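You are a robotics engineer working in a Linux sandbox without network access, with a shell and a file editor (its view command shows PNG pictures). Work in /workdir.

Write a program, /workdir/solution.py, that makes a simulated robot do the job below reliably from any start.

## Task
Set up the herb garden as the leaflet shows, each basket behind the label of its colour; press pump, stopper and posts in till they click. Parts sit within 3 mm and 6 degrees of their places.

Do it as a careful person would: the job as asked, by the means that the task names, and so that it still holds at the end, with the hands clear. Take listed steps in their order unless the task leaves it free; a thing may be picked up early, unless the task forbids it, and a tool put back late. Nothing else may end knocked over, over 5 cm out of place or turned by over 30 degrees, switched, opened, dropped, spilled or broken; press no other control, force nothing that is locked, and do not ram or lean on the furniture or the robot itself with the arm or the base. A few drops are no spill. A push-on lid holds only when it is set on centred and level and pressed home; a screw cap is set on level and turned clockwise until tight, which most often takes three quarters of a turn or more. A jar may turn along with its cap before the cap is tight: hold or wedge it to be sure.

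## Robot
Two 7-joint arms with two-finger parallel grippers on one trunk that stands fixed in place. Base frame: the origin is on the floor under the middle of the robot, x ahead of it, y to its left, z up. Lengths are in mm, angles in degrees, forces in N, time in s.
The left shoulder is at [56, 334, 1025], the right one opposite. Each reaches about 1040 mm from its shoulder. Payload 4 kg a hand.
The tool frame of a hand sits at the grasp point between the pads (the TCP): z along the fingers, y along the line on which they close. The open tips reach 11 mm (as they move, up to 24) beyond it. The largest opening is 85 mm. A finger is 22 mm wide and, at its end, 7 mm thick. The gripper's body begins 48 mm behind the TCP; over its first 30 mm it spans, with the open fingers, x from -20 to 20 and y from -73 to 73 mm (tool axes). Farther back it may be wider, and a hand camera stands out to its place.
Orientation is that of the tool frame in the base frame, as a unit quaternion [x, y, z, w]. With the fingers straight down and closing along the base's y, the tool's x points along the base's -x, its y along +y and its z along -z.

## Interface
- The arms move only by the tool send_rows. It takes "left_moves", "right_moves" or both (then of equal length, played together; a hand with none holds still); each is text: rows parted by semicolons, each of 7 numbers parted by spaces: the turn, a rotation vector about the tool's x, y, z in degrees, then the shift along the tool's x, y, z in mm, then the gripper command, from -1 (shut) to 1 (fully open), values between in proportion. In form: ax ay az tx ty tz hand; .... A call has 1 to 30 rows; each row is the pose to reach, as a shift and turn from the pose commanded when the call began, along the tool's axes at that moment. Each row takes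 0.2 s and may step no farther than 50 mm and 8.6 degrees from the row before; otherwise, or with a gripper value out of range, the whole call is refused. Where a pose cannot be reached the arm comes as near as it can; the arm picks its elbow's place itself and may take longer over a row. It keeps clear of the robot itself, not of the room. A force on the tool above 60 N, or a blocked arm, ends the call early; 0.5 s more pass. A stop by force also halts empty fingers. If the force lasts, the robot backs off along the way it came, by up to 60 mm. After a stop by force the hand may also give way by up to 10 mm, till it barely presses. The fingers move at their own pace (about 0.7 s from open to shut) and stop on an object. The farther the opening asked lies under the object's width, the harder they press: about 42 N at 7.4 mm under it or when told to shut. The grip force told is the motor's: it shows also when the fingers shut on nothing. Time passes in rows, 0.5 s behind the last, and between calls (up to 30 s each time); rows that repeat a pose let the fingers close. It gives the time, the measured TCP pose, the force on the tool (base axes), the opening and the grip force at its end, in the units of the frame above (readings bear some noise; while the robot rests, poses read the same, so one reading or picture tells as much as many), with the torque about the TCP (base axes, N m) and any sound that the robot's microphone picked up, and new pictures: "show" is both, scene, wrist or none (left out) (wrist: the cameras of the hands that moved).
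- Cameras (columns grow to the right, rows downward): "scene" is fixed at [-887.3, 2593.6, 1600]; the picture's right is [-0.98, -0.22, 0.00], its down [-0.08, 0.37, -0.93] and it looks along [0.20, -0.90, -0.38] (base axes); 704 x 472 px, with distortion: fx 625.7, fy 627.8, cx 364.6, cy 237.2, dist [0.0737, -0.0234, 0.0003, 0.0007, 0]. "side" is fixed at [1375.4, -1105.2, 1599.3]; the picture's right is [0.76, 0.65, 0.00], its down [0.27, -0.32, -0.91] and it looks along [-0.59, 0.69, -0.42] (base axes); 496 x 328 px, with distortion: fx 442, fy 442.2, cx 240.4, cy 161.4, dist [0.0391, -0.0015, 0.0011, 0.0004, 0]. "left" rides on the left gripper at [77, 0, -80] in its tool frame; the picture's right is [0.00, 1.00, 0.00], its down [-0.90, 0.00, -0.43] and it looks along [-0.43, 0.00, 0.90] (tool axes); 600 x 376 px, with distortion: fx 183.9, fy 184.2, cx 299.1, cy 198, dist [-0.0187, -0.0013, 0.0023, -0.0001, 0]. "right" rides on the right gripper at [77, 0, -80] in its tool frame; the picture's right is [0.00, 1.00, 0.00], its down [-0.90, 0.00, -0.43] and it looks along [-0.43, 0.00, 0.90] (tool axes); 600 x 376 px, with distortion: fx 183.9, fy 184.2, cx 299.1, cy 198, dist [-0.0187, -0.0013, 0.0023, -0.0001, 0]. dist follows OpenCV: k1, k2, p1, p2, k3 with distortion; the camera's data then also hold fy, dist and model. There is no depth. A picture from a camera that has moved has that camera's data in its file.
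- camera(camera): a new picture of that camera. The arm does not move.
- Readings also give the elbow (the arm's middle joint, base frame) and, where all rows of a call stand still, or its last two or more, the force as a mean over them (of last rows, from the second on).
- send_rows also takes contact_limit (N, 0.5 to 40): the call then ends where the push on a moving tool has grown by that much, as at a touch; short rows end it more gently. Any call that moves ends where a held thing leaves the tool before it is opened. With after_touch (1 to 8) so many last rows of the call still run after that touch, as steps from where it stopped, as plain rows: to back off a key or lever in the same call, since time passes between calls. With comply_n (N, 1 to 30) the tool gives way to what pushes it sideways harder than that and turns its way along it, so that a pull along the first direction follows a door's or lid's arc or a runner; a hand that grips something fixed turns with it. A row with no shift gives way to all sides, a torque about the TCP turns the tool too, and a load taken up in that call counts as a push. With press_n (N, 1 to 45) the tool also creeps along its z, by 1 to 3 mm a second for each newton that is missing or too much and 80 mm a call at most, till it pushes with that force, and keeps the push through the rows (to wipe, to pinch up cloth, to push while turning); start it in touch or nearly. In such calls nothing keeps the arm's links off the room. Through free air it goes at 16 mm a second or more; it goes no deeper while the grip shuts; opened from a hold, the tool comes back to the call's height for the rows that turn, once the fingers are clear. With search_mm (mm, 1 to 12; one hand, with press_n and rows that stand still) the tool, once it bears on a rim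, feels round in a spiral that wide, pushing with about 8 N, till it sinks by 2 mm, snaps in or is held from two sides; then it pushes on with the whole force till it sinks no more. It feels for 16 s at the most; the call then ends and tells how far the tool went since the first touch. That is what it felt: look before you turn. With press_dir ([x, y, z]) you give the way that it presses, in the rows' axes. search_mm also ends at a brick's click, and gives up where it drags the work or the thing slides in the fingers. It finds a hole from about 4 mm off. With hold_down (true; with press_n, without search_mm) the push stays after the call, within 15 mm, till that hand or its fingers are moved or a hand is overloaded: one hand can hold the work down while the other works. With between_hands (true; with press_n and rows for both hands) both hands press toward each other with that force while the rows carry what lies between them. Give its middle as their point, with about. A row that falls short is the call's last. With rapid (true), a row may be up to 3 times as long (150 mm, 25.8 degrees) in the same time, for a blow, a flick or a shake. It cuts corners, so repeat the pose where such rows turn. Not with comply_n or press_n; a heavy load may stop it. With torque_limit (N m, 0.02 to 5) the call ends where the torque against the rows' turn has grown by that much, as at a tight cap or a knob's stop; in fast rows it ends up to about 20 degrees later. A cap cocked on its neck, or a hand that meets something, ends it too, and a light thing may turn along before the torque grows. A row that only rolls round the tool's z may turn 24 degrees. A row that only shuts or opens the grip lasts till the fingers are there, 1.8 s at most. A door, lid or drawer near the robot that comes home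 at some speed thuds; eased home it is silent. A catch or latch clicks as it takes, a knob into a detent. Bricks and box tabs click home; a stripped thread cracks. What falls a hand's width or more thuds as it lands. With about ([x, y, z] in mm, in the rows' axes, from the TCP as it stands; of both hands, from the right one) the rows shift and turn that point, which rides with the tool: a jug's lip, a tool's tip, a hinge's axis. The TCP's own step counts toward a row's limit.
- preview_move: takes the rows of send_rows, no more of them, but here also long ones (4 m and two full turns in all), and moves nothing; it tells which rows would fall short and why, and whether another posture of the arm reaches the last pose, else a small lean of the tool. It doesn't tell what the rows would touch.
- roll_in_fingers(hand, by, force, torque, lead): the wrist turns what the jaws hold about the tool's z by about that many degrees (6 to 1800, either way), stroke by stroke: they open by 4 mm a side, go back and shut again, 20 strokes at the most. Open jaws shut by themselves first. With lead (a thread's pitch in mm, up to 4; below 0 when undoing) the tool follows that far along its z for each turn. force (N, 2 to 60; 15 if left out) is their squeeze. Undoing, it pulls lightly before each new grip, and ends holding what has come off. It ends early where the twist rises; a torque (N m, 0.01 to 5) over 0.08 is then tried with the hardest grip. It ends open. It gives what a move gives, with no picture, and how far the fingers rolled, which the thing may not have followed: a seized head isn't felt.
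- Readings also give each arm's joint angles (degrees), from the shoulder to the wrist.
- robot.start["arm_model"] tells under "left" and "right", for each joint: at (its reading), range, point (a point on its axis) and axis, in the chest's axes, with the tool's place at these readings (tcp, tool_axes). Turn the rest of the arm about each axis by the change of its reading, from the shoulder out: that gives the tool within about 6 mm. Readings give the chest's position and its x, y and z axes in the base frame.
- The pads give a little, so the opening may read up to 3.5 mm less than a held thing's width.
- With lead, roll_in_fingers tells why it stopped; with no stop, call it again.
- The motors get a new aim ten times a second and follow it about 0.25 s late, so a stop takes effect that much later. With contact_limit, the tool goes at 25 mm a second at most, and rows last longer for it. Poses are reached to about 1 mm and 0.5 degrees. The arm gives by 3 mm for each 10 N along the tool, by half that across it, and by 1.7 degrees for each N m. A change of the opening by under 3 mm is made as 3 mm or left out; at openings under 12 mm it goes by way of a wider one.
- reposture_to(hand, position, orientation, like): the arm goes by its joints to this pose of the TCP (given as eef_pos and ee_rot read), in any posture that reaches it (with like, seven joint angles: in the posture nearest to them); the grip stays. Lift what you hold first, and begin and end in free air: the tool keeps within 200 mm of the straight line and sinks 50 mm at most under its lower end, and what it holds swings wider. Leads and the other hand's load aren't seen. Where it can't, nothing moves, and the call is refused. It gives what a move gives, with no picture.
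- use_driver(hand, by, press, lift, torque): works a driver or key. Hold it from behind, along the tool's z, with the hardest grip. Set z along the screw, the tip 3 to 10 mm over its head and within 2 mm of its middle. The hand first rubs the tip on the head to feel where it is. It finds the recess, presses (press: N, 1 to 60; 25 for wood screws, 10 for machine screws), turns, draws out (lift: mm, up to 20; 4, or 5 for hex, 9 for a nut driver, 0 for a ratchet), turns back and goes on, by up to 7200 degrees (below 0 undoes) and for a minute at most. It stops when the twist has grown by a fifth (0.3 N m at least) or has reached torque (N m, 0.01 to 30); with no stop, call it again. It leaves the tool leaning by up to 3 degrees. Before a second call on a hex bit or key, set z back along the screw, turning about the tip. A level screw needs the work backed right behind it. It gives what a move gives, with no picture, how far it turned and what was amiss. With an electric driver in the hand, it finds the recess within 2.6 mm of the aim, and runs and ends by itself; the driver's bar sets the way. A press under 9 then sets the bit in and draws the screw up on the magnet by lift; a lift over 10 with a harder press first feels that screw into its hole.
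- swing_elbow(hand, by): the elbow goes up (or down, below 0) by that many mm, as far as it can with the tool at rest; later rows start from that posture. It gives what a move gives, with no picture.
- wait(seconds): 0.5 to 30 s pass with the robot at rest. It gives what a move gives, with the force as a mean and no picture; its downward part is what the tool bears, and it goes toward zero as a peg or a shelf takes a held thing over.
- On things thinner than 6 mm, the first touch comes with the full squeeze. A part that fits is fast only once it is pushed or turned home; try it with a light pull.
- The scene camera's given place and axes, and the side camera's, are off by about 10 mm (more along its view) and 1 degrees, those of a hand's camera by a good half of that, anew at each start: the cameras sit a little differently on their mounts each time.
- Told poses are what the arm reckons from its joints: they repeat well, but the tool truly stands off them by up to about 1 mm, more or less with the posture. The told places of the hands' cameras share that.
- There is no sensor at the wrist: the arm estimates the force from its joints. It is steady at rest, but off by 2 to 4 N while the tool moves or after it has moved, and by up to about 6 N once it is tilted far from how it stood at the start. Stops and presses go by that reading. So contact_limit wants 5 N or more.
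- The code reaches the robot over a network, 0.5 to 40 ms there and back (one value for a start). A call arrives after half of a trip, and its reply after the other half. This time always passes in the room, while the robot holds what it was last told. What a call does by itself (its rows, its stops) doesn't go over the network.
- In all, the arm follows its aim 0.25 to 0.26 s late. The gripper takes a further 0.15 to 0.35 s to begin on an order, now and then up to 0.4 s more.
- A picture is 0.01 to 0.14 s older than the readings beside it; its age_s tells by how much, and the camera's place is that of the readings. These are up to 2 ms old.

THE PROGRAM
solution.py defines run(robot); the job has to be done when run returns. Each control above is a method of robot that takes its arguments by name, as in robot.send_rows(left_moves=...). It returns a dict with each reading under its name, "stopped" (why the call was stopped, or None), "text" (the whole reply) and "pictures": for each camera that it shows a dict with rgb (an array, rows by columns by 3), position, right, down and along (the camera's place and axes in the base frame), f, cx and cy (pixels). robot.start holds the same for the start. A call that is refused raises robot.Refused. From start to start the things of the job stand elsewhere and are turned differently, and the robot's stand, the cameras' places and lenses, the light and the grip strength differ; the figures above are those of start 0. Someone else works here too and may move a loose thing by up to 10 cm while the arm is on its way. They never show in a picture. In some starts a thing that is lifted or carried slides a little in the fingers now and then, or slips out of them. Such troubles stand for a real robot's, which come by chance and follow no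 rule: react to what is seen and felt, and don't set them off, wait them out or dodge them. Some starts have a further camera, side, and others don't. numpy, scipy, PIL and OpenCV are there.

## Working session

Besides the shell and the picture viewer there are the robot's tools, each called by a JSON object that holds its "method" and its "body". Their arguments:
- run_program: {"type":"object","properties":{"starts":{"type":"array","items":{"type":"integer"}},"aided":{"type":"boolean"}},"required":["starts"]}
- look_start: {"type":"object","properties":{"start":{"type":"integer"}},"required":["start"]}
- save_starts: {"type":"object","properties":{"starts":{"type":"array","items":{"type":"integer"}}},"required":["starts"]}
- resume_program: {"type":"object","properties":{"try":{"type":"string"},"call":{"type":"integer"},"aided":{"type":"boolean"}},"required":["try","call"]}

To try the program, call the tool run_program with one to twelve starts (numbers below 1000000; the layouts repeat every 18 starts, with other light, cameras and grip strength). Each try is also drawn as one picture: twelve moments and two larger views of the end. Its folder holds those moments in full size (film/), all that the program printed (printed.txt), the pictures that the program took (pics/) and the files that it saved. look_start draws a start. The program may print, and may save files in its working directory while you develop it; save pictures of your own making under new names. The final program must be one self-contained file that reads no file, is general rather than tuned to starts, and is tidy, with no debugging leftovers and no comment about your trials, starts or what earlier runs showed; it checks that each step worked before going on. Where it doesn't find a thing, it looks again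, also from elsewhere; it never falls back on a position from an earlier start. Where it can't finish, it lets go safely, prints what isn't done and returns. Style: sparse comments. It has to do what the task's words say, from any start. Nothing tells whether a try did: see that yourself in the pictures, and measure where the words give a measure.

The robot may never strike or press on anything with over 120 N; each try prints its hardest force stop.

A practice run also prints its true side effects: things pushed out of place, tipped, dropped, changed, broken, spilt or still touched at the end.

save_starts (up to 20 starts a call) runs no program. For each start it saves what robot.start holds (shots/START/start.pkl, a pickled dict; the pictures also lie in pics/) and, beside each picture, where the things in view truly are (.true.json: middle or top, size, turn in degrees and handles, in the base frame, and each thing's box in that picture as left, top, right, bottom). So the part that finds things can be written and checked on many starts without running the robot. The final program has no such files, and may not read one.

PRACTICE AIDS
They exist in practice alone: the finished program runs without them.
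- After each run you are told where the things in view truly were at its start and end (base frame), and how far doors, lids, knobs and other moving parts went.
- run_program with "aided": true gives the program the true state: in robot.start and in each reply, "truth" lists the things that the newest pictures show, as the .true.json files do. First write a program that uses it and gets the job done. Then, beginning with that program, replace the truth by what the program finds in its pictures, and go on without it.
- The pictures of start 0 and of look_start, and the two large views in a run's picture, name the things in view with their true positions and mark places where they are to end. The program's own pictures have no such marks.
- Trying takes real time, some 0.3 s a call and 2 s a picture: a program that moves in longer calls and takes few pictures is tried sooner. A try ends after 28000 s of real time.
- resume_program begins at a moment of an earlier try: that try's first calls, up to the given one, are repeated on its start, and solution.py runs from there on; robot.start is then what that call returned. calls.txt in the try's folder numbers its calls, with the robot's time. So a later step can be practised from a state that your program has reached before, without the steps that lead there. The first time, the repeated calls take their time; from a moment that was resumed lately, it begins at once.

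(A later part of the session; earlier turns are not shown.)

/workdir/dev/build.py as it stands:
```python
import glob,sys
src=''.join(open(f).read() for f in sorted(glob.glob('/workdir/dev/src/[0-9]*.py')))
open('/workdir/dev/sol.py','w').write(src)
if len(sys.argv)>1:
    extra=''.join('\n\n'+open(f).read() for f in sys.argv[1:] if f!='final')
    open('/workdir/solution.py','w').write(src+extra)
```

```bash
cd /workdir/dev && cat src/55_* src/60_*
```

```text
# ---------------------------------------------------------------- finding a part

WORK_SPACE = vec((470, -640, TABLE_Z - 4), (920, 640, 876))
FOUND = 0.33
LOOK_ALIKE = [{"white", "clear"}, {"white", "grey"}, {"grey", "black"}, {"yellow", "gold"}]
# The ways that a part may rest, as turns about its own x and y.
ATTITUDES = {
    "tank": [(0, 0)],
    "deck": [(0, 0), (0, 165)],
    "bar": [(0, 0), (0, 22), (0, 90), (0, 180)],
    "pump": [(0, 0), (0, 90), (90, 0)],
    "stopper": [(0, 0), (0, 60), (0, 120), (0, 180)],
    "basket": [(0, 0), (0, 30), (0, 75), (0, 180)],
    "plug": [(0, 0), (0, 25), (0, 86), (0, 180)],
    "dome": [(0, 0), (0, 25), (0, 90), (0, 180)],
    "post": [(0, 0), (0, 90)],
}


class Volume:
    """A box of space, cut into cells on which the pictures vote by colour."""

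    CELL = 4.0

    def __init__(self, views, low, high):
        self.axes = [np.arange(a, b, self.CELL, dtype=np.float32) for a, b in zip(low, high)]
        self.views, self.low = views, vec(*low)
        self.pixels = np.zeros((len(views), *map(len, self.axes)), np.int32)
        for view, pixels in zip(views, self.pixels):
            for x, index in zip(self.axes[0], pixels):
                pixel = np.round(view.project(np.stack(np.broadcast_arrays(x, *np.ix_(*self.axes[1:])), -1)))
                index[:] = (pixel[..., 1] * view.rgb.shape[1] + pixel[..., 0]) * view.framed(pixel, 1)

    def votes(self, colour, known):
        """For each cell, the share of the pictures that show the colour there."""
        yes, count = np.zeros((2, *self.pixels.shape[1:]), np.float32)
        for view, index in zip(self.views, self.pixels):
            free, masked = np.full(view.fingers.size, 9999, np.float32), np.zeros(view.fingers.size, bool)
            for part in known:
                pixels, distance = view.ranges(part)
                nearer = distance < free[pixels]
                free[pixels[nearer]] = distance[nearer]
                masked[pixels[nearer]] = any(c == colour or {c, colour} in LOOK_ALIKE for c in part.colours)
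            free[masked | view.fingers.ravel()] = free[0] = 0
            seen = sum(np.ix_(*[(axis - np.float32(at)) ** 2 for axis, at in zip(self.axes, view.eye)])) < (free ** 2).take(index)
            yes += seen * view.likeness(colour).take(index)
            count += seen
        return yes / (count + 0.15 * len(self.views))

    def guesses(self, part, known, places):
        """Poses of the part that fit the votes: at the best few places, several ways to rest."""
        shape, votes = part.shape, self.votes(part.key_colour, known)
        stride = 2 if part.kind in ("tank", "deck", "bar") else 1
        coarse = votes[::stride, ::stride, ::stride]
        around = ndimage.uniform_filter(coarse, (25, 25, 1) if stride > 1 else (17, 17, 1))
        best = np.argsort(around - coarse, axis=None)[:12000 if stride > 1 else 3000]
        cells = np.column_stack(np.unravel_index(best, coarse.shape)) * stride
        margin = int((2 * shape.radius + 10) / self.CELL)
        votes = np.pad((255 * votes).astype(np.uint8), margin, "edge")
        steps = np.array(votes.strides) // votes.itemsize
        start, anchors = ((cells + margin) @ steps)[:, None], self.low + cells * self.CELL
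        starts, scores = [], []
        for tilt in ATTITUDES[part.kind]:
            inside, outside, anchor = template(part.kind, tilt)
            for yaw in yaws(part.kind, tilt):
                R = turn(yaw * Z) @ turn((*tilt, 0))
                within, without = (votes.take(start + np.round((P - anchor) @ R.T / self.CELL).astype(int) @ steps).mean(1)
                                   for P in (inside, outside))
                foot = anchors[:, 2] + ((shape.hull - anchor) @ R[2]).min()
                sunk = np.abs(foot - BOARD_Z) if part.kind == "tank" else TABLE_Z - foot
                scores.append(np.float32((within - without) / 255 - 0.02 * np.maximum(sunk - 3, 0)))
                starts.append((tilt, yaw, pose(-R @ anchor, R)))
        scores, found = np.array(scores), []
        first, apart = scores.max(), 45 if part.kind in ("pump", "post") else 90
        for _ in range(places):
            top = scores.max()
            if top < max(0.5 * first, 0.04):
                break
            near = np.flatnonzero(norm(anchors - anchors[scores.max(0).argmax()]) < np.clip(shape.radius, 22, 40))
            taken = []
            for i in np.argsort(-scores[:, near].max(1)):
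                tilt, yaw, T = starts[i]
                j = near[scores[i, near].argmax()]
                if scores[i, j] > 0.65 * top and all(t != tilt or abs((y - yaw + 180) % 360 - 180) >= apart for t, y in taken):
                    taken.append((tilt, yaw))
                    found.append(grounded(shape, shifted(T, anchors[j]), known))
            scores[:, near] = -1
        return found


def yaws(kind, tilt):
    if kind == "tank":
        return range(-40, 41, 4)
    if kind in ROUND and tilt[1] % 180 == 0:
        return [0]
    symmetric = kind in ("pump", "bar") and tilt[1] % 180 == tilt[0] == 0
    return range(0, 180 if symmetric else 360, {"deck": 6, "bar": 5, "post": 6}.get(kind, 15))


@functools.cache
def template(kind, tilt):
    """Points just inside and just outside the sides of the part's key colour, and a point well within."""
    part = Part(kind, "green")
    body = Shape([s for s, c in zip(part.shape.solids, part.colours) if c == part.key_colour][:1 if kind == "deck" else 3])
    P = body.centre + (body.size + 14) * np.random.default_rng(0).uniform(-0.5, 0.5, (20000, 3))
    anchor = {"tank": vec(25, 118, 61), "deck": vec(8, 34, 9)}.get(kind, body.centre)
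    if kind == "tank":
        P[:, 2] = anchor[2]
    distance = body.distance(P)
    normal = unit(np.stack([body.distance(P + 0.01 * axis) - distance for axis in (X, Y, Z)], -1))
    facing = normal @ turn((*tilt, 0)).T
    shell = (distance > 3) & (distance < 7) & (np.abs(facing[:, 2]) < 0.5)
    picks = np.concatenate([np.flatnonzero(shell & (facing @ side > 0.7))[:24] for side in (X, Y, -X, -Y)])
    return (P - (distance + 3)[:, None] * normal)[picks], P[picks], anchor


def grounded(shape, T, known):
    """The pose set down on the board or the table, if it is near that."""
    P = to_world(T, shape.skin)
    over = np.all([other.distance(P * (1, 1, 0) + (BOARD_Z - 6) * Z) < 0 for other in known if other.kind == "board"], axis=0)
    height = (P[:, 2] - np.where(over, BOARD_Z, TABLE_Z)).min()
    return shifted(T, -height * (abs(height) < 14) * Z)


def support_gap(part, known):
    """How far the part floats over what could bear it; below 0 where it sinks in."""
    P = to_world(part.T, part.shape.skin)
    rooms = [P[:, 2].min() - TABLE_Z]
    for other in known:
        if norm(other.centre - part.centre) < other.shape.radius + part.shape.radius:
            Q = to_world(other.T, other.shape.skin)
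            rooms += [other.shape.carved_distance(to_local(other.T, P)).min(), part.shape.carved_distance(to_local(part.T, Q)).min()]
    return min(rooms)


def merit(fit, known, slack=2.5):
    gap = 0 if fit.kind == "tank" else support_gap(fit, known)
    return (fit.score - 0.2 - 0.04 * max(gap - slack, 2 * (-gap - slack), 0)) * np.sqrt(fit.count)


def convincing(fit, known):
    return fit is not None and fit.score > FOUND and merit(fit, known) > 1.8


def outlet_seen(fit, views):
    """From 0 to 1, how well the pictures show a pump's outlet where the fit has it."""
    P = to_world(fit.T, np.outer((29, 32, 35), Z))
    return np.mean([sample(view.likeness("blue"), view.project(P)) for view in views]) if fit.kind == "pump" else 0


def levelled(fit, views, known):
    """The fit set flat on one of its faces, where the pictures bear that out."""
    up = fit.T[2, :3]
    flat = np.round(up) * (Z if fit.kind in ROUND else 1)
    if flat.any() and angle(up, flat) < 12:
        start = fit.at(moved(fit, np.r_[0, 0, 0, rotvec_of(swing(fit.T[:3, :3] @ flat, Z))]))
        level = refine(start, views, known, freedom((3, 3, 3), (0, 0, 3)), (1.3, 0.7))
        if level.score > 0.93 * fit.score or fit.kind == "tank":
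            return level
    return fit


def find(part, volume, known, places=3, guesses=()):
    """The pose of the part that suits the pictures best, as a fit; None if nothing has its colour."""
    def nearest(T):
        return sorted(volume.views, key=lambda view: norm(view.eye - T[:3, 3]))[:9]

    def rank(fit, slack):
        familiar = part.T is not None and misplacement(fit, part.T) < 5
        return merit(fit, known, slack) + 8 * outlet_seen(fit, nearest(fit.T)) + familiar

    doubt, stride = freedom((6, 6, 6), (10, 10, 10)), 1 + (len(volume.views) > 5)
    rough = [refine(part.at(T), nearest(T)[::stride], known, doubt, (4, 2.5, 1.5)) for T in [*guesses, *volume.guesses(part, known, places)]]
    rough.sort(key=lambda fit: -rank(fit, 4))
    distinct = [fit for i, fit in enumerate(rough) if all(misplacement(fit, other.T) > 3 for other in rough[:i])]
    fits = [levelled(refine(fit, volume.views, known, doubt), volume.views, known) for fit in distinct[:4]]
    return max(fits, key=lambda fit: rank(fit, 2.5), default=None)


# ---------------------------------------------------------------- choosing grasps and ways

SHOULDERS = {"left": vec(56, 334, 1025), "right": vec(56, -334, 1025)}
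UPPER_ARM, FOREARM, HAND_LENGTH, REACH = 421, 314, 310, 728
BACK_LINE = 845
LEAST_PLAY = 9
# Where a part may be held: the line of closing, a point between the pads, the width there and a cost.
HOLDS = {
    "pump": [(axis, (0, 0, z), width, z / 2 - 8) for axis, width in ((Y, 40), (X, 25.4)) for z in (16, 19.5)],
    "deck": [(side * Y, (30, 0, 23), 50, 0) for side in (1, -1)] + [(side * X, (30, 0, 23), 10, 0) for side in (1, -1)],
    "stopper": [(Y, (0, 0, 18), 14, 0), (Y, (0, 0, 7.5), 28, 8)],
    "basket": [(Y, (0, 0, 46), 36.8, 0), (Y, (0, 0, 37.5), 45, 8)],
    "plug": [(Y, (0, 0, 42), 23.5, 0), (Y, (0, 0, 30), 23, 3)],
    "dome": [(Y, (0, 0, 13), 44.6, 0)],
    "post": [(Y, (0, 0, 104), 15, 0), (Y, (0, 0, 75), 15, 2)],
    "bar": [(X, (0, y, z), 44, abs(y) / 8 + z - 10) for y, z in ((0, 10), (0, 13), (-25, 10), (25, 10))]
    + [(Z, (x, 0, 8), 16, 3) for x in (-12, 12)],
}
# How far the pads' tips reach past that point, and how far their middle lies beside it.
BITES = [(11, 0), (7.5, 0), (4.5, 0)] + [(a, side * b) for a, b in ((7, 4), (5, 5), (3.3, 6.5)) for side in (1, -1)]
# The plug is let go this far over its seat, where the fingers are still clear of the basket.
DROP = {"plug": 9}

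# The tilts at which a part can be let go. From a slant of 30 degrees, dome and stopper fall upright.
RESTING_TILTS = {"pump": (0, 90), "dome": (0, 30), "basket": (0, 73), "plug": (0, 85.6), "post": (90,),
                 "stopper": (0, 30, 117), "bar": (0, 90, -90), "deck": (0,)}

Leg = collections.namedtuple("Leg", "cost hand width pick target last")


@functools.cache
def grasps(kind):
    """The tool poses in a part's frame at which it can be held, with their widths and costs."""
    shape, found = SHAPES[kind], []
    pad = vec(*itertools.product(np.linspace(-12.2, 12.2, 13), [60], np.linspace(-37, 1.2, 19)))
    for (axis, point, nominal, cost), pitch, (past, beside) in itertools.product(HOLDS[kind], range(0, 360, 10), BITES):
        z = turn(axis * pitch) @ (X if axis[2] else Z)
        R = np.column_stack([np.cross(axis, z), axis, z])
        tips = point + R @ (beside, 0, past)
        width = 2 * (60 - Shape(shape.solids).hits(to_world(pose(tips, R), pad), -axis)[0].min())
        G = pose(tips - z * tip_reach(nominal), R)
        if abs(width - nominal) < 1.5:
            hand = np.vstack([hand_points(round(nominal) + play)[PAD_POINTS:] for play in (0, LEAST_PLAY)])
            if (shape.distance(to_world(G, hand[:, :3])) > hand[:, 3]).all():
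                found.append((G, width, cost + 10 / past + 6 / (11 - abs(beside))))
    return tuple(np.array(column) for column in zip(*found))


def gaps(tools, points, obstacles, back=BACK_LINE):
    """For each tool pose, the room left to the table, to the things at its back and to each obstacle."""
    if len(tools) * len(points) > 200000:
        return np.hstack([gaps(some, points, obstacles, back) for some in np.array_split(tools, 2)])
    tools, points = np.float32(tools), np.float32(points)
    P, size = points[:, :3] @ tools[:, :3, :3].transpose(0, 2, 1) + tools[:, None, :3, 3], points[:, 3]
    low = P[..., 2] - size
    behind = back + 0.5 * np.maximum(P[..., 2] - BOARD_Z - 30, 0) - P[..., 0] - size
    rooms = [low.min(1) - TABLE_Z, behind.min(1)]
    for part in obstacles:
        corners = to_world(part.T, part.shape.hull)
        n, m = np.nonzero(low < corners[:, 2].max() + 25)
        Q, margin = P[n, m], size[m, None] + 25
        near = ((Q > corners.min(0) - margin) & (Q < corners.max(0) + margin)).all(1)
        rooms.append(np.full(len(tools), 25.0))
        np.minimum.at(rooms[-1], n[near], part.distance(Q[near]) - size[m[near]])
    return np.minimum(rooms, 25)


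def wrist_of(hand, tools):
    return tools[..., :3, 3] - HAND_LENGTH * tools[..., :3, 2] - SHOULDERS[hand]


def twist_of(hand, tools):
    """The turn of the tool about its z, from where the camera is on the side away from the shoulder; and that heading."""
    wrist = wrist_of(hand, tools)
    heading = np.degrees(np.arctan2(wrist[..., 1], wrist[..., 0]))
    twist = np.degrees(np.arctan2(tools[..., 1, 0] + tools[..., 0, 1], tools[..., 0, 0] - tools[..., 1, 1]))
    return (twist - heading + 180) % 360 - 180, heading


def strain(hand, tools, lift, slack=0):
    """A cost for the arm's posture at each tool pose; infinite out of its reach."""
    wrist, z = wrist_of(hand, tools), tools[..., :3, 2]
    span = norm(wrist)
    reach = np.maximum(span, norm(wrist + lift * Z))
    along = (UPPER_ARM ** 2 - FOREARM ** 2 + span ** 2) / (2 * span)
    up = unit(Z - unit(wrist) * unit(wrist)[..., 2:])
    elbow = unit(wrist) * along[..., None] + up * np.sqrt(np.maximum(UPPER_ARM ** 2 - along ** 2, 0))[..., None]
    tilt, twist = angle(z, -Z), np.abs(twist_of(hand, tools)[0])
    cost = (np.maximum(reach - 670, 0) / 35) ** 2 + (np.maximum(450 - span, 0) / 50) ** 2 + (tilt / 50) ** 2 + (twist / 80) ** 2
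    able = (reach < REACH + 6 * slack) & (span > 300) & (wrist[..., 0] > 180) & (tilt < 103 + slack) & (twist < 166 + slack)
    return np.where(able & (angle(wrist - elbow, z) < 108) & (np.abs(tools[..., 2, 1]) < 0.6), cost, np.inf)


def stances(kind, T, G, widths, obstacles, hands=HANDS, slack=0):
    """For each hand and grasp of a part at T, the least cost over the part's symmetries, and that tool pose."""
    tools = T @ symmetries(kind)[None] @ G[:, None]
    costs = np.array([strain(hand, tools, 35 if kind == "bar" else 60, slack) for hand in hands])
    costs += 3 * np.maximum(-tools[..., 2, 0], 0)
    back = max(BACK_LINE, to_world(T, SHAPES[kind].hull)[:, 0].max() + 25)
    obstacles = [part for part in obstacles if norm(part.centre - T[:3, 3]) < part.shape.radius + 330]
    for width in np.unique(np.round(widths)):
        hand = np.vstack([hand_points(width)[:PAD_POINTS], hand_points(width + LEAST_PLAY)])
        for points in (hand[::9], hand):
            g, s = np.nonzero(np.isfinite(costs).any(0) & (np.round(widths) == width)[:, None])
            rooms = gaps(tools[g, s], points, obstacles, back)
            crowding = (5 / (np.maximum(rooms, 0) + 1.5) - 5 / 26.5).sum(0) * (points is hand)
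            costs[:, g, s] += np.where(rooms.min(0) < -slack, np.inf, crowding)
    return costs.min(2), tools[np.arange(len(G)), costs.argmin(2)]


def resting_places(part, obstacles):
    """Free poses on the board in which the part can be set down to be taken anew."""
    board = next(other for other in obstacles if other.kind == "board")
    spots = to_world(board.T, vec(*itertools.product(range(-90, 31, 15), range(-330, 331, 15), [12])))
    room = np.min([other.distance(spots + 20 * Z) for other in obstacles if other is not board], axis=0)
    room = np.minimum(room, np.min([s.distance(to_local(board.T, spots)) for s in board.shape.solids[1:]], axis=0))
    worth = np.minimum(room, 110) - 0.08 * np.abs(spots[:, 1]) - 0.3 * np.abs(spots[:, 0] - 630)
    best = worth.argmax()
    second = np.argmax(worth - 999 * (norm(spots - spots[best]) < 150))
    here = np.clip(to_local(board.T, part.centre), (-100, -380, 12), (70, 380, 12))
    places = []
    for spot, tilt in itertools.product((spots[best], spots[second], to_world(board.T, here))[:2 + (part.shape.radius > 100)],
                                        RESTING_TILTS[part.kind]):
        for yaw in range(0, 360, 30)[:12 if tilt or part.kind == "deck" else 1 if part.kind in ROUND else 6]:
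            R = turn(yaw * Z) @ turn(tilt * Y)
            places.append(pose(spot - R @ part.shape.centre, R))
            places[-1][2, 3] = spot[2] - (part.shape.hull @ R[2]).min()
    if part.kind == "dome":
        # Upside down on a plug, it is high enough for the hand to turn it over.
        places += [other.T @ pose((other.shape.size + part.shape.size) * Z, turn(180 * X))
                   for other in obstacles if other.kind == "plug" and other.placed]
    rooms = gaps(np.array([shifted(T, 7 * Z) for T in places]), np.pad(part.shape.skin, ((0, 0), (0, 1))), obstacles).min(0)
    return [T for T, room in zip(places, rooms) if room > 6]


def route(part, goal, obstacles, shun=(), direct=False, handicaps=(0, 0)):
    """The first leg of the cheapest way to bring a part to its goal (None: out of the way), by resting places if need be."""
    G, widths, quality = grasps(part.kind)
    poses = [part.T] if goal is None else [part.T, shifted(goal, (DROP.get(part.kind, 0) - 3 * (part.kind in CLICKING)) * Z)]
    costs, tools = map(list, zip(*[stances(part.kind, T, G, widths, obstacles) for T in poses]))
    for i, name in enumerate(HANDS):
        costs[0][i] += handicaps[i]
        for T in (T for shunned, T in shun if shunned == name):
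            costs[0][i] += 5 * (np.abs(tools[0][i] - T) / (0.3, 0.3, 0.3, 25) < 1).all((1, 2))
    if not np.isfinite(costs[0]).any():
        return None
    if goal is None or (costs[0] + costs[1] + quality).min() > 26:
        if direct:
            return None
        for T in resting_places(part, obstacles):
            poses.append(T)
            costs.append(stances(part.kind, T, G, widths, obstacles)[0])
    costs = np.array(costs)
    legs = (costs[:, None] + costs[None] + quality).reshape(len(poses), len(poses), -1) + 6
    remaining = np.full(len(poses), np.inf)
    remaining[slice(1, None) if goal is None else 1] = 0
    for _ in range(3):
        remaining[1:] = np.minimum(remaining, (legs.min(2) + remaining).min(1))[1:]
    total = legs[0] + remaining[:, None]
    if not np.isfinite(total.min()):
        return None
    place, hand, grasp = np.unravel_index(total.argmin(), costs.shape)
    return Leg(total.min(), HANDS[hand], widths[grasp], tools[0][hand, grasp], poses[place], goal is not None and place == 1)


def between(hand, stops, step=35, turn_step=6.5):
    """Tool poses along the stops, such that the wrist never winds through its rear."""
    marks = vec(*[np.r_[T[:3, 3], rotvec_of(swing(-Z, T[:3, 2])), sum(twist_of(hand, T))] for T in stops])
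    poses = []
    for a, b in zip(marks, marks[1:]):
        count = int(max(norm(b[:3] - a[:3]) / step, (norm(b[3:6] - a[3:6]) + abs(b[6] - a[6])) / turn_step)) + 1
        poses += [pose(c[:3], turn(c[3:6]) @ orientation(c[6], 0)) for c in np.linspace(a, b, count + 1)[1:]]
    return poses


def way(hand, start, end, points, obstacles):
    """Stops from start to end: straight up, across at the least safe height, straight down."""
    def raised(T, height):
        wrist = wrist_of(hand, T)
        most = np.sqrt(max((REACH + 2) ** 2 - norm(wrist[:2]) ** 2, 0)) - wrist[2]
        return shifted(T, max(min(height - T[2, 3], most), 0) * Z)

    options = []
    for height in [0, *np.arange(min(start[2, 3], end[2, 3]) + 20, 1100, 20)]:
        first, last = raised(start, height), raised(end, height)
        line = between(hand, [first, last], 10, 3)
        for back in (0, 70, 140)[:3 if len(line) > 8 else 1]:
            middle = [raised(shifted(line[len(line) * k // 4], -back * X), height) for k in (1, 3)] if height else []
            stops = [start, first, *middle, last, end]
            length = sum(norm(b[:3, 3] - a[:3, 3]) for a, b in zip(stops, stops[1:]))
            options.append((length + back, stops))
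    best = None
    for length, stops in sorted(options, key=lambda option: option[0]):
        if best and length > best[0]:
            break
        tools = np.array(between(hand, stops[1:-1], 12, 4))
        room = gaps(tools, points, obstacles, max(BACK_LINE, start[0, 3], end[0, 3]) + 45).min()
        cost = length + 60 * max(18 - room, 0) + 60 * max(norm(wrist_of(hand, tools)).max() - REACH - 4, 0)
        if best is None or cost < best[0]:
            best = cost, room, stops
    return best[2] if best[1] > 2 else None


def vantages(hand, part, obstacles, count):
    """Tool poses from which the camera sees the part from close by and from different sides."""
    wrist = part.centre - SHOULDERS[hand]
    heading = np.degrees(np.arctan2(wrist[1], wrist[0]))
    tools = []
    for tilt, bearing, aside, height in itertools.product((20, 35, 50), range(0, 360, 30), (50, 100, 150), (180, 230, 290)):
        R = orientation(heading, tilt)
        tools.append(pose(part.centre + turn(bearing * Z) @ (aside, 0, height) - R @ CAMERA_MOUNT[:3, 3], R))
    tools = np.array(tools)
    eyes = (tools @ CAMERA_MOUNT)[:, :3, 3]
    sight = np.einsum("nij,ni->nj", (tools @ CAMERA_MOUNT)[:, :3, :3], part.centre - eyes)
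    right, down = sight[:, :2].T / sight[:, 2]
    cost = 0.4 * strain(hand, tools, 0) + norm(sight) / 60 + 8 * np.maximum(down, 0) + 4 * np.maximum(np.abs(right) - 0.7, 0)
    cost += 6 * np.maximum(-down - 0.6, 0) + 99 * (gaps(tools, hand_points(FULL_OPENING), [part, *obstacles]).min(0) < 20)
    P = to_world(part.T, part.shape.skin[::len(part.shape.skin) // 30 + 1])
    hidden = np.any([other.hides(eyes[:, None], P[None] + 2 * Z, 0) for other in obstacles], axis=0)
    cost += 8 * hidden.mean(1)
    chosen = []
    for _ in range(count):
        chosen.append(cost.argmin())
        cost = cost + 0.25 * np.maximum(55 - angle(eyes - part.centre, eyes[chosen[-1]] - part.centre), 0)
    return tools[chosen]
```

```bash
cd /workdir/dev && cat src/70_*
```

```text
# ---------------------------------------------------------------- moving an arm

SETTLING_ROWS = 3


class Setback(Exception):
    """A step has gone wrong."""


class OutOfReach(Setback):
    """There is no way to a pose."""


class Slipped(Setback):
    """The held part has left the fingers."""


class Arm:
    def __init__(self, robot, name):
        self.robot, self.name, self.reply = robot, name, robot.start
        self.side = np.sign(SHOULDERS[name][1])
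        self.offset, self.mount, self.gain, self.unloaded = np.zeros(3), np.zeros(6), np.ones(3), np.zeros(3)
        self.command, self.aim, self.clicked, self.blind = self.pose, FULL_OPENING, False, False
        self.rest = pose((450, 550 * self.side, 1050), orientation(0, 15))

    def read(self, key):
        return np.asarray(self.reply[f"{self.name}_{key}"], float)

    @property
    def pose(self):
        return pose(self.read("eef_pos") + self.offset, Rotation.from_quat(self.read("ee_rot")).as_matrix())

    @property
    def opening(self):
        return float(self.read("gripper_width"))

    @property
    def empty(self):
        return self.read("grip_force") < 0.4 or self.opening < 3

    @property
    def load(self):
        return self.read("wrist_force") - self.unloaded

    def note(self, reply):
        self.reply = reply
        for sound in re.findall("snap|pop", str(reply.get("heard"))):
            self.clicked = sound == "snap"
        return reply["stopped"]

    def rows(self, poses):
        rows, rotvec = [], np.zeros(3)
        for step in inverse(self.command) @ np.array(poses):
            short = rotvec_of(step[:3, :3])
            rotvec = min(short, short - 360 * unit(short), key=lambda r: norm(r - rotvec))
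            rows.append(" ".join(f"{v:.4f}" for v in (*rotvec, *step[:3, 3], 2 * self.aim / FULL_OPENING - 1)))
        return {f"{self.name}_moves": "; ".join(rows)}

    def send(self, poses, **options):
        """Plays the poses as one call; returns why it was stopped, if it was."""
        stopped = self.note(self.robot.send_rows(**self.rows(poses), **options))
        self.command = self.pose if stopped else poses[-1]
        if "left the tool" in str(stopped):
            raise Slipped("it has left the fingers")
        return stopped

    def path(self, stops, step=35):
        poses, start = [], self.command
        for stop in stops:
            if np.abs(stop - start).max() > 0.002:
                poses += between(self.name, [start, stop], step)[:-1] + [stop]
            start = stop
        return poses

    def follow(self, stops, step=35):
        """Moves through free air, and keeps the reckoned command in line with the readings."""
        poses = self.path(stops, step)
        for i in range(0, len(poses), 24):
            some = poses[i:i + 24]
            stopped = self.send(some + some[-1:] * SETTLING_ROWS)
            if stopped:
                raise Setback(stopped)
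            miss = inverse(self.command) @ self.pose
            shift, tilt = miss[:3, 3], rotvec_of(miss[:3, :3])
            share = 0.3 if norm(shift) < 2 and norm(tilt) < 0.5 else 1
            self.command = self.command @ pose(share * shift, turn(share * tilt))
            if norm(shift) > 12 or norm(tilt) > 2:
                raise Setback(f"the {self.name} arm fell short")

    def reach(self, T):
        """A short move that ends precisely."""
        for _ in range(3):
            self.follow([T], 15)
            if norm(self.pose[:3, 3] - T[:3, 3]) < 1.4 and norm(rotvec_of(T[:3, :3] @ self.pose[:3, :3].T)) < 0.5:
                break

    def able(self, stops):
        poses = self.path(stops)
        poses = poses[::-(len(poses) // 30 + 1)][::-1]
        return not poses or "fall short" not in self.robot.preview_move(**self.rows(poses))["text"]

    def unwind(self, T, elbow):
        """Goes to T by the joints, into a posture with the elbow swung out by that many degrees."""
        twist, heading = twist_of(self.name, T)
        like = [-self.side * heading - 0.45 * elbow, 30, -elbow, 90, elbow, 55, np.clip(-self.side * twist - elbow / 2, -150, 150)]
        self.reply = self.robot.reposture_to(hand=self.name, position=(T[:3, 3] - self.offset).tolist(), like=list(map(float, like)),
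                                             orientation=Rotation.from_matrix(T[:3, :3]).as_quat().tolist())
        self.command = self.pose
        if self.reply["stopped"]:
            raise Setback(self.reply["stopped"])

    def face_away(self):
        """Rolls the tool, the way that unwinds the wrist, till its camera is on the far side."""
        model = self.robot.start["arm_model"][self.name]
        winding = self.read("joint angles")[6] * np.sign(np.dot(model["axis"][6], model["tool_axes"][2]))
        x, y, _ = self.command[0, :3]
        roll = min(np.degrees(np.arctan2(y, x)) + vec(-360, 0, 360), key=lambda roll: abs(winding + roll))
        self.send([self.command @ pose(R=turn(roll * share * Z)) for share in np.linspace(0, 1, 13)[1:]])

    def grip(self, opening):
        self.aim = float(np.clip(opening, 0, FULL_OPENING))
        with contextlib.suppress(Slipped):
            self.send([self.command])
        self.note(self.robot.wait(seconds=0.5))

    def pinch(self, width, force):
        """Grips a soft thing by trial, no closer than it takes to feel this force."""
        for under in np.arange(1, 4, 0.35):
            self.grip(width - under)
            if self.read("grip_force") > force:
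                return
            self.grip(width + 4)

    def feel_down(self, T):
        """Goes down to T till the tool meets something; returns the height that is left."""
        self.unloaded = self.read("wrist_force")
        for _ in range(4):
            height = self.pose[2, 3]
            if not self.send(between(self.name, [self.command, T], 5), contact_limit=7):
                break
            self.command = shifted(T, (self.pose[2, 3] - T[2, 3]) * Z)
            if height - self.pose[2, 3] < 1:
                break
        return self.pose[2, 3] - T[2, 3]

    def press(self, depths):
        """Bends the arm's spring step by step, so that the tool presses straight down; True after a click."""
        lean, before = np.zeros(3), 1
        for depth in depths:
            if self.clicked or self.load[2] > 50:
                break
            bend = self.command[:3, 3] - self.pose[:3, 3]
            if self.load[2] > 7:
                lean = np.clip((bend + 0.2 * self.load) / max(before, 8), -0.45, 0.45) * (1, 1, 0)
            self.send(self.path([shifted(self.command, depth * (lean - Z) - bend)], 3), contact_limit=40)
            before = depth
        self.ease()
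        return self.clicked

    def ease(self):
        """Lets the arm's spring go back, straight, so that the tool no longer presses."""
        if norm(self.command[:3, 3] - self.pose[:3, 3]) > 1.5:
            self.send(self.path([pose(self.pose[:3, 3], self.command[:3, :3])], 5))

    def view(self):
        view = View(self.robot.camera(camera=self.name)["pictures"][self.name], self.name, self.opening)
        view.mount(self.mount)
        view.gain, view.blind, view.offset = self.gain, self.blind, view.tool[:3, 3] - self.read("eef_pos")
        return view

    def calibrate(self, views):
        """Learns from some first pictures how the camera sits and what colours it shows."""
        self.offset, self.blind = np.median([view.offset for view in views], axis=0), washed_out(views)
        self.mount, self.gain = mount_error(views), board_gain(views)
        for view in views:
            view.mount(self.mount)
            view.gain = self.gain
```

```bash
cd /workdir/dev && cat src/80_*
```

```text
# ---------------------------------------------------------------- the job

# The left camera's places for looking over the table, with the tool's yaw and tilt; mirrored for the right one.
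SURVEY = [((520, 450, 1060), 0, 32), ((520, 270, 1060), 0, 32), ((520, 90, 1060), 0, 32), ((540, -60, 1060), 0, 32),
          ((700, 30, 1060), 30, 30), ((640, 200, 1060), -20, 5), ((720, 330, 1060), -50, 25), ((600, 420, 1040), -70, 45)]
# Further places, on the other hand's side, for when that hand's camera is washed out.
FAR_SURVEY = [((560, -170, 1060), -45, 35), ((480, -290, 1060), -55, 45), ((640, -190, 1020), -45, 50)]
BOARD_FROM_TANK = pose(-84 * X)
# Soft parts are gripped only till the fingers feel this force.
SOFT = {"plug": 1.0, "dome": 2.5}
# Heights over its seat from which a part is looked at, and at which it begins to enter.
HOVER = {"pump": 72, "deck": 28, "stopper": 25, "basket": 50, "plug": 50, "dome": 28, "post": 32, "bar": 32}
ENTRY = {"pump": 5, "deck": 7, "stopper": 6, "basket": 36, "plug": 36, "dome": 10, "post": 18, "bar": 17}
# Shifts by which a part that stands on a rim is tried again, in three rounds with a new look before each.
NUDGES = [[(0, 0), (-1.2, 0), (1.2, 0), (0, 1.2), (0, -1.2)], [(0, 0), (-1.2, 1.2), (1.2, -1.2), (1.2, 1.2), (-1.2, -1.2)],
          [(0, 0), (-2.3, 0), (2.3, 0), (0, 2.3), (0, -2.3)]]
# How far the arm's spring is bent, step by step, to press a part in; and the harder presses that may follow.
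PRESS = (8, 12, *range(15, 34, 2))
HARD_PRESSES = [(*range(8, 33, 4), last) for last in (42, 54)]
# These parts would slide in the grip, so the finger tips press them: at this opening, on a ledge of this height.
LEDGES = {"pump": (13, 26), "stopper": (19, 9)}
ATTEMPTS = 14

Step = collections.namedtuple("Step", "kind colour base seat")


class Job:
    def __init__(self, robot):
        self.robot = robot
        self.arms = {hand: Arm(robot, hand) for hand in HANDS}
        self.tank, self.board, self.deck = Part("tank"), Part("board"), Part("deck")
        self.baskets = [Part("basket", colour) for colour in BASKET_COLOURS]
        self.parts = [self.tank, self.board, self.deck, Part("bar"), *self.baskets, Part("pump"), Part("stopper")]
        self.parts += [Part(kind) for kind in 3 * ["plug"] + 3 * ["dome"] + 2 * ["post"]]
        self.held = self.grasp = None
        self.surveys, self.shunned, self.cleared, self.labels = 0, [], [], BASKET_COLOURS

    def others(self, *but):
        return [part for part in self.parts if part.T is not None and part is not self.held and part not in but]

    def steps(self):
        """The steps that are still to be done, in their order."""
        tank, deck = self.tank, self.deck
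        steps = [Step("pump", None, tank, pose((*CRADLE, 6))), Step("deck", None, tank, pose(58 * Z)),
                 Step("stopper", None, deck, pose((*FILLER_SEAT, 5)))]
        steps += [Step("basket", colour, deck, pose((*at, -25))) for colour, at in zip(self.labels, BASKET_SEATS)]
        steps += [Step(kind, None, basket, pose(z * Z)) for kind, z in (("plug", 4), ("dome", 39)) for basket in self.baskets]
        steps += [Step("post", None, tank, pose((*at, 47))) for at in POST_SEATS] + [Step("bar", None, tank, pose(168 * Z))]
        return [step for step in steps if not any(
            part.placed and part.kind == step.kind and part.base is step.base and norm(part.on_base[:3, 3] - step.seat[:3, 3]) < 8
            for part in self.parts)]

    def read_labels(self, views):
        """Notes the colours of the deck's labels, from left to right."""
        votes = np.zeros((3, 3))
        for view, (i, (_, y)) in itertools.product(views, enumerate(BASKET_SEATS)):
            P = to_world(self.deck.T, vec(*itertools.product((-47, -44, -41), y + np.arange(-18, 19, 3), [11])))
            pixels = view.project(P[view.sees(P, self.others(self.deck))])
            votes[i] += [sample(view.likeness(colour), pixels).sum() for colour in BASKET_COLOURS]
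        order = max(itertools.permutations(range(3)), key=lambda order: votes[range(3), order].sum())
        self.labels = [BASKET_COLOURS[k] for k in order]

    # ---- moving

    def points(self, arm):
        """The hand and what it holds, as points in the tool's frame."""
        points = [hand_points(round(opening)) for opening in (arm.opening, max(arm.aim, arm.opening))]
        if self.held:
            points[1] = np.pad(to_local(self.grasp, self.held.shape.skin), ((0, 0), (0, 1)))
        return np.vstack(points)

    def stops(self, arm, start, end):
        stops = way(arm.name, start, end, self.points(arm), self.others())
        if stops is None:
            raise OutOfReach("there is no clear way")
        return stops[1:]

    def travel(self, arm, end, then=()):
        """Goes to end in a posture that also reaches the poses that are to follow."""
        for elbow in (35, 0, -40, 70, None):
            stops = self.stops(arm, arm.command, end)
            if arm.able([*stops, *then]):
                return arm.follow(stops, 30 if self.held else 42)
            if elbow is not None:
                aloft = vec(540, np.clip(arm.pose[1, 3], *sorted(arm.side * vec(150, 400))), 1080)
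                arm.follow(self.stops(arm, arm.command, pose(aloft, arm.command[:3, :3])))
                with contextlib.suppress(self.robot.Refused):
                    arm.unwind(pose(aloft, end[:3, :3]), elbow)
        raise OutOfReach(f"the {arm.name} arm cannot get there")

    def park(self, *arms):
        for arm in arms:
            if norm(arm.pose[:3, 3] - arm.rest[:3, 3]) > 20:
                self.travel(arm, arm.rest)

    def use(self, hand):
        self.park(*(arm for arm in self.arms.values() if arm.name != hand))
        return self.arms[hand]

    # ---- looking

    def look(self, arm, tools):
        views, arm.aim = [], FULL_OPENING
        for T in tools:
            with contextlib.suppress(OutOfReach):
                self.travel(arm, T)
                views.append(arm.view())
        if not views:
            raise OutOfReach("the camera cannot get there")
        return views

    def seeing(self, hand):
        """That arm or, if its camera is of no use, the other."""
        return self.use(min(HANDS, key=lambda name: (self.arms[name].blind, name != hand)))

    def look_at(self, hand, part):
        arm = self.seeing(hand)
        tools = vantages(arm.name, part, self.others(part), 2)
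        return self.look(arm, sorted(tools, key=lambda T: norm(T[:3, 3] - arm.pose[:3, 3])))

    def settle(self, part, T):
        """Notes a part's pose, and that of all that sits on it."""
        part.T = T
        if part is self.tank and self.board.T is None:
            self.board.T = shifted(T, (TABLE_Z - T[2, 3]) * Z) @ BOARD_FROM_TANK
        for child in self.parts:
            if child.placed and child.base is part:
                self.settle(child, T @ child.on_base)
        self.tank.riders = [child for child in self.parts if child.placed and child.base is self.tank]

    def seat(self, part, base, T):
        part.placed, part.base, part.on_base = True, base, inverse(base.T) @ T
        self.settle(part, T)

    def sockets(self, part):
        """The poses in which a holder or a free seat would keep the part."""
        poses = [step.base.T @ step.seat for step in self.steps() if step.kind == part.kind and step.base.T is not None]
        return poses + [self.board.T @ pose((*at, 12)) for at in HOLDERS if part.kind == "post" and self.board.T is not None]

    def sweep(self, arm, places):
        """Pictures from these places, which lie somewhat elsewhere each time."""
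        shift = vec(30, 35, 0) * (0, 1, -1)[self.surveys % 3] + 15 * Z * bool(self.surveys)
        turns = [(eye, orientation(yaw * arm.side, tilt)) for eye, yaw, tilt in places]
        return self.look(arm, [pose((eye + shift) * (1, arm.side, 1) - R @ CAMERA_MOUNT[:3, 3], R) for eye, R in turns])

    def survey(self):
        """Looks over the whole table and finds what is not where it was."""
        views = []
        if not self.surveys:
            for arm in self.arms.values():
                arm.face_away()
                arm.follow([arm.rest])
                arm.unwind(arm.rest, 35)
        for arm in self.arms.values():
            own = [] if arm.blind else self.sweep(self.use(arm.name), SURVEY)
            if own and not self.surveys:
                arm.calibrate(own)
            views += own * (not arm.blind)
        for arm in self.arms.values():
            if arm.blind:
                views += self.sweep(self.seeing(arm.name), FAR_SURVEY)
        self.surveys += 1
        self.take_stock(views)

    def still_there(self, part, views):
        if part.T is None or part.placed and part.kind == "pump":
            return part.T is not None
        fit = refine(part, views, self.others(part), freedom((3, 3, 3), (3, 3, 3)))
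        if fit.count > 150 and fit.score < (0.6 * FOUND if part.placed else 1.1 * FOUND):
            return False
        if not part.placed:
            self.settle(part, levelled(fit, views, self.others(part)).T)
            part.views = views
        return True

    def search(self, part, volume, known):
        places = min(2 + self.surveys, 6)
        fit = find(part, volume, known, places, self.sockets(part) + [part.T] * (part.T is not None))
        if not convincing(fit, known) and known:
            # It may lie on something of a like colour.
            fit = find(part, volume, known, 0, volume.guesses(part, [self.board], places))
        if not convincing(fit, known):
            part.T = part.T if part.placed or part is self.tank else None
        elif not part.placed or misplacement(part, fit.T) > 5:
            part.placed, part.views = False, volume.views
            self.settle(part, fit.T)

    def take_stock(self, views):
        volume = functools.cache(lambda: Volume(views, *WORK_SPACE))
        if not self.still_there(self.tank, views):
            self.search(self.tank, volume(), [])
        if self.tank.T is None:
            raise Setback("the tank is not to be seen")
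        lost = [part for part in self.parts if part not in (self.tank, self.board) and not self.still_there(part, views)]
        for i, part in enumerate(lost):
            self.search(part, volume(), self.others(*lost[i:]))

    def inspect(self, hand, part):
        """Fits a loose part to two close pictures."""
        views, others = self.look_at(hand, part), self.others(part)
        fit = refine(part, views, others, freedom((4, 4, 3), (6, 6, 6)), (5, 2.5, 1.3, 0.7))
        if part.kind in ("plug", "dome", "pump"):
            older = sorted(part.views, key=lambda view: norm(view.eye - part.centre))[:4] * int(norm(fit.centre - part.centre) < 4)
            guesses = [fit.T] + [T for T in self.sockets(part) if norm(part.at(T).centre - fit.centre) < 30]
            best = find(part, Volume(views + older, fit.centre - 50, fit.centre + 50), others, 1, guesses)
            fit = refine(best, views, others, freedom((3, 3, 3), (0.5, 0.5, 3)), (1.3, 0.7))
        if fit.score < FOUND:
            part.T = None
            raise Setback(f"the {part.name} is not where it was")
        part.T, part.views = levelled(fit, views, others).T, views

    def refit(self, base, views, hiding=()):
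        """Fits the tank, and what lies between it and this base, to close pictures."""
        if base is not self.tank:
            self.refit(base.base, views, hiding)
        doubt = freedom((3, 3, 1.5), Z) if base is self.tank else freedom((1, 1, 0.5), 0.5 * Z)
        searches = [(1, 0.7), (2, 1, 0.7), (4, 2, 1, 0.7)][:3 if base is self.tank else 1]
        fits = [refine(base, views, [*self.others(base), *hiding], doubt, widths) for widths in searches]
        fit = max(fits, key=lambda fit: fit.score - 0.02 * max(norm(fit.centre - base.centre) - 3, 0))
        if fit.score > 0.25 and fit.count > 40:
            self.settle(base, fit.T)
        elif fit.count > 60 and base is self.tank:
            raise Setback("the tank is not where it was")

    def in_hand(self, view):
        """The held part as the picture shows it: where it was gripped or, if that fits far better, slid down."""
        part = self.held.at(view.tool @ inverse(self.grasp))
        y = view.tool[:3, 1]
        across = unit(np.cross(y, part.centre - view.eye))
        axes = np.column_stack([across, y, np.cross(across, y)])
        firm = refine(part, [view], [], freedom((0.7, 0.3, 0.1), (0.3, 0.6, 0.3), axes), (1.3, 0.7))
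        slid = max((refine(part.at(shifted(part.T, -drop * Z)), [view], [], freedom((1.5, 0.3, 1), (0.5, 3, 0.5), axes), (2, 1.3, 0.7))
                    for drop in (2, 5, 8)), key=lambda fit: fit.score)
        if slid.score > max(firm.score + 0.14, 0.52) and part.kind != "stopper":
            return slid
        return firm if firm.score > 0.25 else part

    # ---- handling

    def pick(self, arm, part, leg):
        grasp, others = inverse(part.T) @ leg.pick, self.others(part)
        openings = np.round(leg.width) + vec(LEAST_PLAY, 14, 20)
        rooms = [gaps(leg.pick[None], hand_points(opening), others, np.inf).min() for opening in openings]
        arm.aim = max(opening for opening, room in zip(openings, rooms) if room >= min(rooms[0] - 0.3, 3))
        target = self.stance(arm, part, leg.target, grasp, leg.width)
        above = shifted(leg.pick, 45 * Z)
        self.travel(arm, above, [leg.pick, above, shifted(target, 35 * Z), target])
        fit = refine(part, [arm.view()], others, freedom((1, 1, 0.3), (0.3, 0.3, 1)))
        if fit.count > 15 and fit.score < 0.17:
            raise Setback(f"the {part.name} has gone")
        tool = (fit.T if fit.score > FOUND else part.T) @ grasp
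        arm.reach(shifted(tool, 35 * Z))
        if arm.feel_down(tool) > 3:
            raise Setback(f"the fingers met something on their way to the {part.name}")
        if part.kind in SOFT:
            arm.pinch(leg.width, SOFT[part.kind])
        else:
            arm.grip(leg.width - (4.5 if part.kind == "basket" else 10))
        if arm.empty or abs(arm.opening - leg.width) > 4.5:
            raise Setback(f"the fingers missed the {part.name}")
        self.held, self.grasp, part.views = part, grasp @ pose(to_local(tool, arm.pose[:3, 3]) * (1, 0, 1)), []

    def stance(self, arm, part, T, grasp, width):
        """The best tool pose for having the part at T in this grasp."""
        costs, tools = stances(part.kind, T, grasp[None], vec(width), self.others(part), [arm.name], slack=2.5)
        if np.isinf(costs[0, 0]):
            raise Setback(f"the {part.name} cannot be set down as it is held")
        return tools[0, 0]

    def aim_over(self, arm, leg, step):
        """Brings the held part over its place and returns the tool pose that sets it there."""
        part, lift = self.held, (HOVER[self.held.kind] if leg.last else 25) * Z

        def tool():
            T = leg.target
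            if leg.last:
                # The play in the seat makes up for some of what the base sits off its own place.
                T = shifted(step.base.T @ step.seat, DROP.get(part.kind, 0) * Z - 0.5 * step.base.stray * (part.kind not in CLICKING))
            return self.stance(arm, part, T, self.grasp, leg.width)

        T = tool()
        self.travel(arm, shifted(T, lift), [T])
        for _ in range(3):
            view = arm.view()
            seen = self.in_hand(view)
            if arm.empty and (part.kind not in SOFT or seen.score < FOUND and not arm.blind):
                raise Slipped("it has left the fingers")
            self.grasp = inverse(seen.T) @ view.tool
            if leg.last and part.kind != "bar":
                self.refit(step.base, [view], [seen])
            before, T = T, self.nearest(tool(), T)
            if norm(T[:3, 3] - before[:3, 3]) < 3.5 and angle(T[:3, 2], before[:3, 2]) < 3:
                break
            arm.reach(shifted(T, lift))
        return T

    def nearest(self, T, to):
        """Of the tool poses that put the held part where T does, the one most like another."""
        spins = np.arange(-180, 180, 1.0 if self.held.kind in ROUND else 360 / len(symmetries(self.held.kind)))
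        tools = [T @ inverse(self.grasp) @ pose(R=turn(spin * Z)) @ self.grasp for spin in [0, *spins[len(spins) == 1:]]]
        return max(tools, key=lambda tool: np.trace(tool[:3, :3].T @ to[:3, :3]))

    def lower(self, arm, T, entry, nudges):
        """Lowers the held part to T; where it stands on a rim, tries a little to each side. True once it is in."""
        beyond = 1.5 if self.held.kind in SOFT else 4
        short = 4 if self.held.kind == "bar" else 0.6 * entry
        for nudge in nudges:
            aim = shifted(T, (*nudge, 0))
            arm.reach(shifted(aim, (entry + 8) * Z))
            left = arm.feel_down(shifted(aim, -beyond * Z)) - beyond
            if left < short or arm.clicked:
                if self.held.kind not in CLICKING:
                    arm.send([shifted(aim, left * Z)])
                return True
            arm.ease()
        return False

    def release(self, arm):
        with contextlib.suppress(Slipped):
            arm.ease()
        part, self.held = self.held, None
        part.T = arm.pose @ inverse(self.grasp)
        arm.grip(arm.opening + LEAST_PLAY + 1)
        arm.follow([shifted(arm.command, 45 * Z)], 15)

    def set_down(self, arm, leg):
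        self.lower(arm, self.aim_over(arm, leg, None), 8, [(0, 0)])
        self.release(arm)

    def put(self, arm, leg, step):
        part, arm.clicked = self.held, False
        try:
            for nudges in NUDGES:
                T = self.aim_over(arm, leg, step)
                if self.lower(arm, T, ENTRY[part.kind], nudges):
                    for depths in [PRESS] * (part.kind in CLICKING) + HARD_PRESSES * (part.kind == "post"):
                        arm.press(depths)
                    return self.release(arm)
                arm.follow([shifted(T, (ENTRY[part.kind] + 10) * Z)], 10)
            raise Setback(f"the {part.name} does not go in")
        finally:
            if arm.clicked and part.kind in CLICKING:
                self.seat(part, step.base, step.base.T @ step.seat)

    def press_home(self, hand, part, step):
        """Presses a part that stands loose in its seat with the finger tips, till it clicks."""
        width, height = LEDGES[part.kind]
        turns = [orientation(yaw, tilt) for yaw in range(-45, 46, 15) for tilt in (15, 22, 30, 40)]
        G = np.array([pose(height * Z - R @ (-9.5, 0, tip_reach(width)), R) for R in turns])
        costs, tools = stances(part.kind, part.T, G, np.full(len(G), width), self.others(part), slack=1)
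        costs += [[4 * (name != hand)] for name in HANDS]
        if np.isinf(costs.min()):
            return
        best = np.unravel_index(costs.argmin(), costs.shape)
        arm, T = self.use(HANDS[best[0]]), tools[best]
        arm.aim, arm.clicked = width, False
        try:
            self.travel(arm, shifted(T, 45 * Z), [T])
            for depths in HARD_PRESSES:
                arm.reach(shifted(T, 25 * Z))
                if arm.feel_down(shifted(T, -4 * Z)) > 8 or arm.press(depths):
                    break
            arm.ease()
            arm.follow([shifted(T, 45 * Z)], 15)
        finally:
            if arm.clicked:
                self.seat(part, step.base, step.base.T @ step.seat)

    def confirm(self, hand, part, step):
        """Looks whether the part sits in its place, and notes where it is. One that has yet to click is pressed."""
        part.T = step.base.T @ step.seat
        views = self.look_at(hand, part)
        self.refit(step.base, views)
        goal = step.base.T @ step.seat
        fit = refine(part.at(goal), views, self.others(part), freedom((2, 2, 1.5), (2.5, 2.5, 2.5)))
        off = fit.centre - part.at(goal).centre
        stray = step.base.stray + off * (1, 1, 0)
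        there = fit.score > (0.6 if part.kind == "dome" else 0.28) and misplacement(fit, goal) < 5
        if there and part.kind in LEDGES:
            part.T = fit.T
            self.press_home(hand, part, step)
        elif there and max(norm(off), norm(stray)) < 2.7 and part.kind not in CLICKING:
            part.stray = stray
            spin = rotvec_of(fit.T[:3, :3] @ goal[:3, :3].T)[2] * (part.kind not in ROUND)
            self.seat(part, step.base, moved(part.at(goal), vec(*off[:2], 0, 0, 0, spin)))
            if part is self.deck:
                self.read_labels(views)
        elif fit.score > FOUND:
            part.T = fit.T
        else:
            raise Setback(f"the {part.name} is not in its place")

    def plan(self, part, goal, direct=False, hand=None):
        handicaps = [8 * self.arms[name].blind + 4 * (hand not in (name, None)) for name in HANDS]
        return route(part, goal, self.others(part), self.shunned, direct, handicaps)

    def take(self, part, goal, hand):
        """Looks closely at a part and picks it up; returns the arm and the leg that it is to make."""
        self.inspect(hand, part)
        leg = self.plan(part, goal, hand=hand)
        if not leg:
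            raise Setback(f"the {part.name} cannot be taken")
        arm = self.use(leg.hand)
        self.shunned.append((leg.hand, leg.pick))
        self.pick(arm, part, leg)
        self.shunned.clear()
        return arm, leg

    def make_room(self, parts, goal):
        """Moves away the nearest loose thing to these parts or to their goal that has not been moved yet."""
        P = np.vstack([to_world(T, parts[0].shape.skin) for T in (goal, *(part.T for part in parts))])
        loose = [other for other in self.others(self.tank, self.board, *parts, *self.cleared) if not other.placed]
        for other in sorted(loose, key=lambda other: other.distance(P).min()):
            leg = other.distance(P).min() < 70 and self.plan(other, None)
            if leg:
                self.cleared.append(other)
                return self.set_down(*self.take(other, None, leg.hand))
        self.cleared.clear()
        raise Setback(f"no {parts[0].name} can be reached")

    def advance(self, step):
        """Moves one part once for this step."""
        goal = step.base.T @ step.seat
        loose = [part for part in self.others() if (part.kind, part.colour) == step[:2] and not part.placed]
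        if not loose:
            raise Setback(f"no {step.kind} is to be seen")
        for part in loose:
            if misplacement(part, goal) < 8 and part.kind != "post":
                self.confirm(HANDS[int(goal[1, 3] < 0)], part, step)
                if part.placed:
                    return
        for direct in (True, False):
            plans = [(leg, part) for part in loose if (leg := self.plan(part, goal, direct))]
            if plans:
                break
        else:
            return self.make_room(loose, goal)
        leg, part = min(plans, key=lambda plan: plan[0].cost)
        if part.kind == "bar":
            # Once in the hand, the bar hides the posts and the tank.
            self.refit(self.tank, self.look_at(leg.hand, self.tank))
        arm, leg = self.take(part, goal, leg.hand)
        if not leg.last:
            return self.set_down(arm, leg)
        self.put(arm, leg, step)
        if not part.placed:
            self.confirm(arm.name, part, step)

    def set_aside(self, arm):
        """Sets the held part down on the board; failing that, on whatever is under it."""
        part, width = self.held, arm.opening
        part.T = arm.pose @ inverse(self.grasp)
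        places = resting_places(part, self.others())
        costs = [stances(part.kind, T, self.grasp[None], vec(width), self.others(), [arm.name], slack=2.5)[0][0, 0] for T in places]
        with contextlib.suppress(Setback, self.robot.Refused):
            if np.isfinite(costs).any():
                return self.set_down(arm, Leg(0, arm.name, width, None, places[np.argmin(costs)], False))
        arm.feel_down(shifted(arm.command, -min(arm.command[2, 3] - BOARD_Z, 145) * Z))

    def recover(self, slipped):
        """Lets go of what is held and lifts the hands clear."""
        for arm in self.arms.values():
            with contextlib.suppress(Setback, self.robot.Refused):
                arm.ease()
                if self.held and not (slipped or self.held.placed) and arm.aim < FULL_OPENING:
                    self.set_aside(arm)
            with contextlib.suppress(Setback, self.robot.Refused):
                if arm.aim < FULL_OPENING:
                    arm.grip(arm.opening + LEAST_PLAY)
                if arm.pose[2, 3] < 900:
                    arm.follow([shifted(arm.command, 60 * Z)], 15)
        if self.held and not self.held.placed:
            self.held.T = None
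        self.held = None

    def work(self):
        """Does the steps in order, till a last look shows them all done or one has failed too often."""
        tries, known = collections.Counter(), False
        while max(tries.values(), default=0) < ATTEMPTS:
            steps = self.steps()
            tries[len(steps)] += 1
            try:
                if known and steps:
                    self.advance(steps[0])
                else:
                    self.survey()
                    known = self.surveys % 3 == 0 or all(part.T is not None for part in self.parts)
                    if not self.steps():
                        break
            except (Setback, self.robot.Refused) as trouble:
                print(f"{steps[0].kind if steps else 'last look'}: {trouble}")
                self.recover(isinstance(trouble, Slipped))
                known = False


def run(robot):
    job = Job(robot)
    job.work()
    for arm in job.arms.values():
        with contextlib.suppress(Setback, robot.Refused):
            job.park(arm)
    left = [" ".join(filter(None, (step.colour, step.kind))) for step in job.steps()]
    print("Not done: " + ", ".join(left) if left else "The herb garden is set up.")
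```

```bash
cd /workdir/dev && python build.py final && cd .. && wc -l solution.py && grep -n "open(\|pickle\|truth" solution.py; python -c "import solution" && cp solution.py dev/final_v1.py
```

```text
1774 solution.py
```

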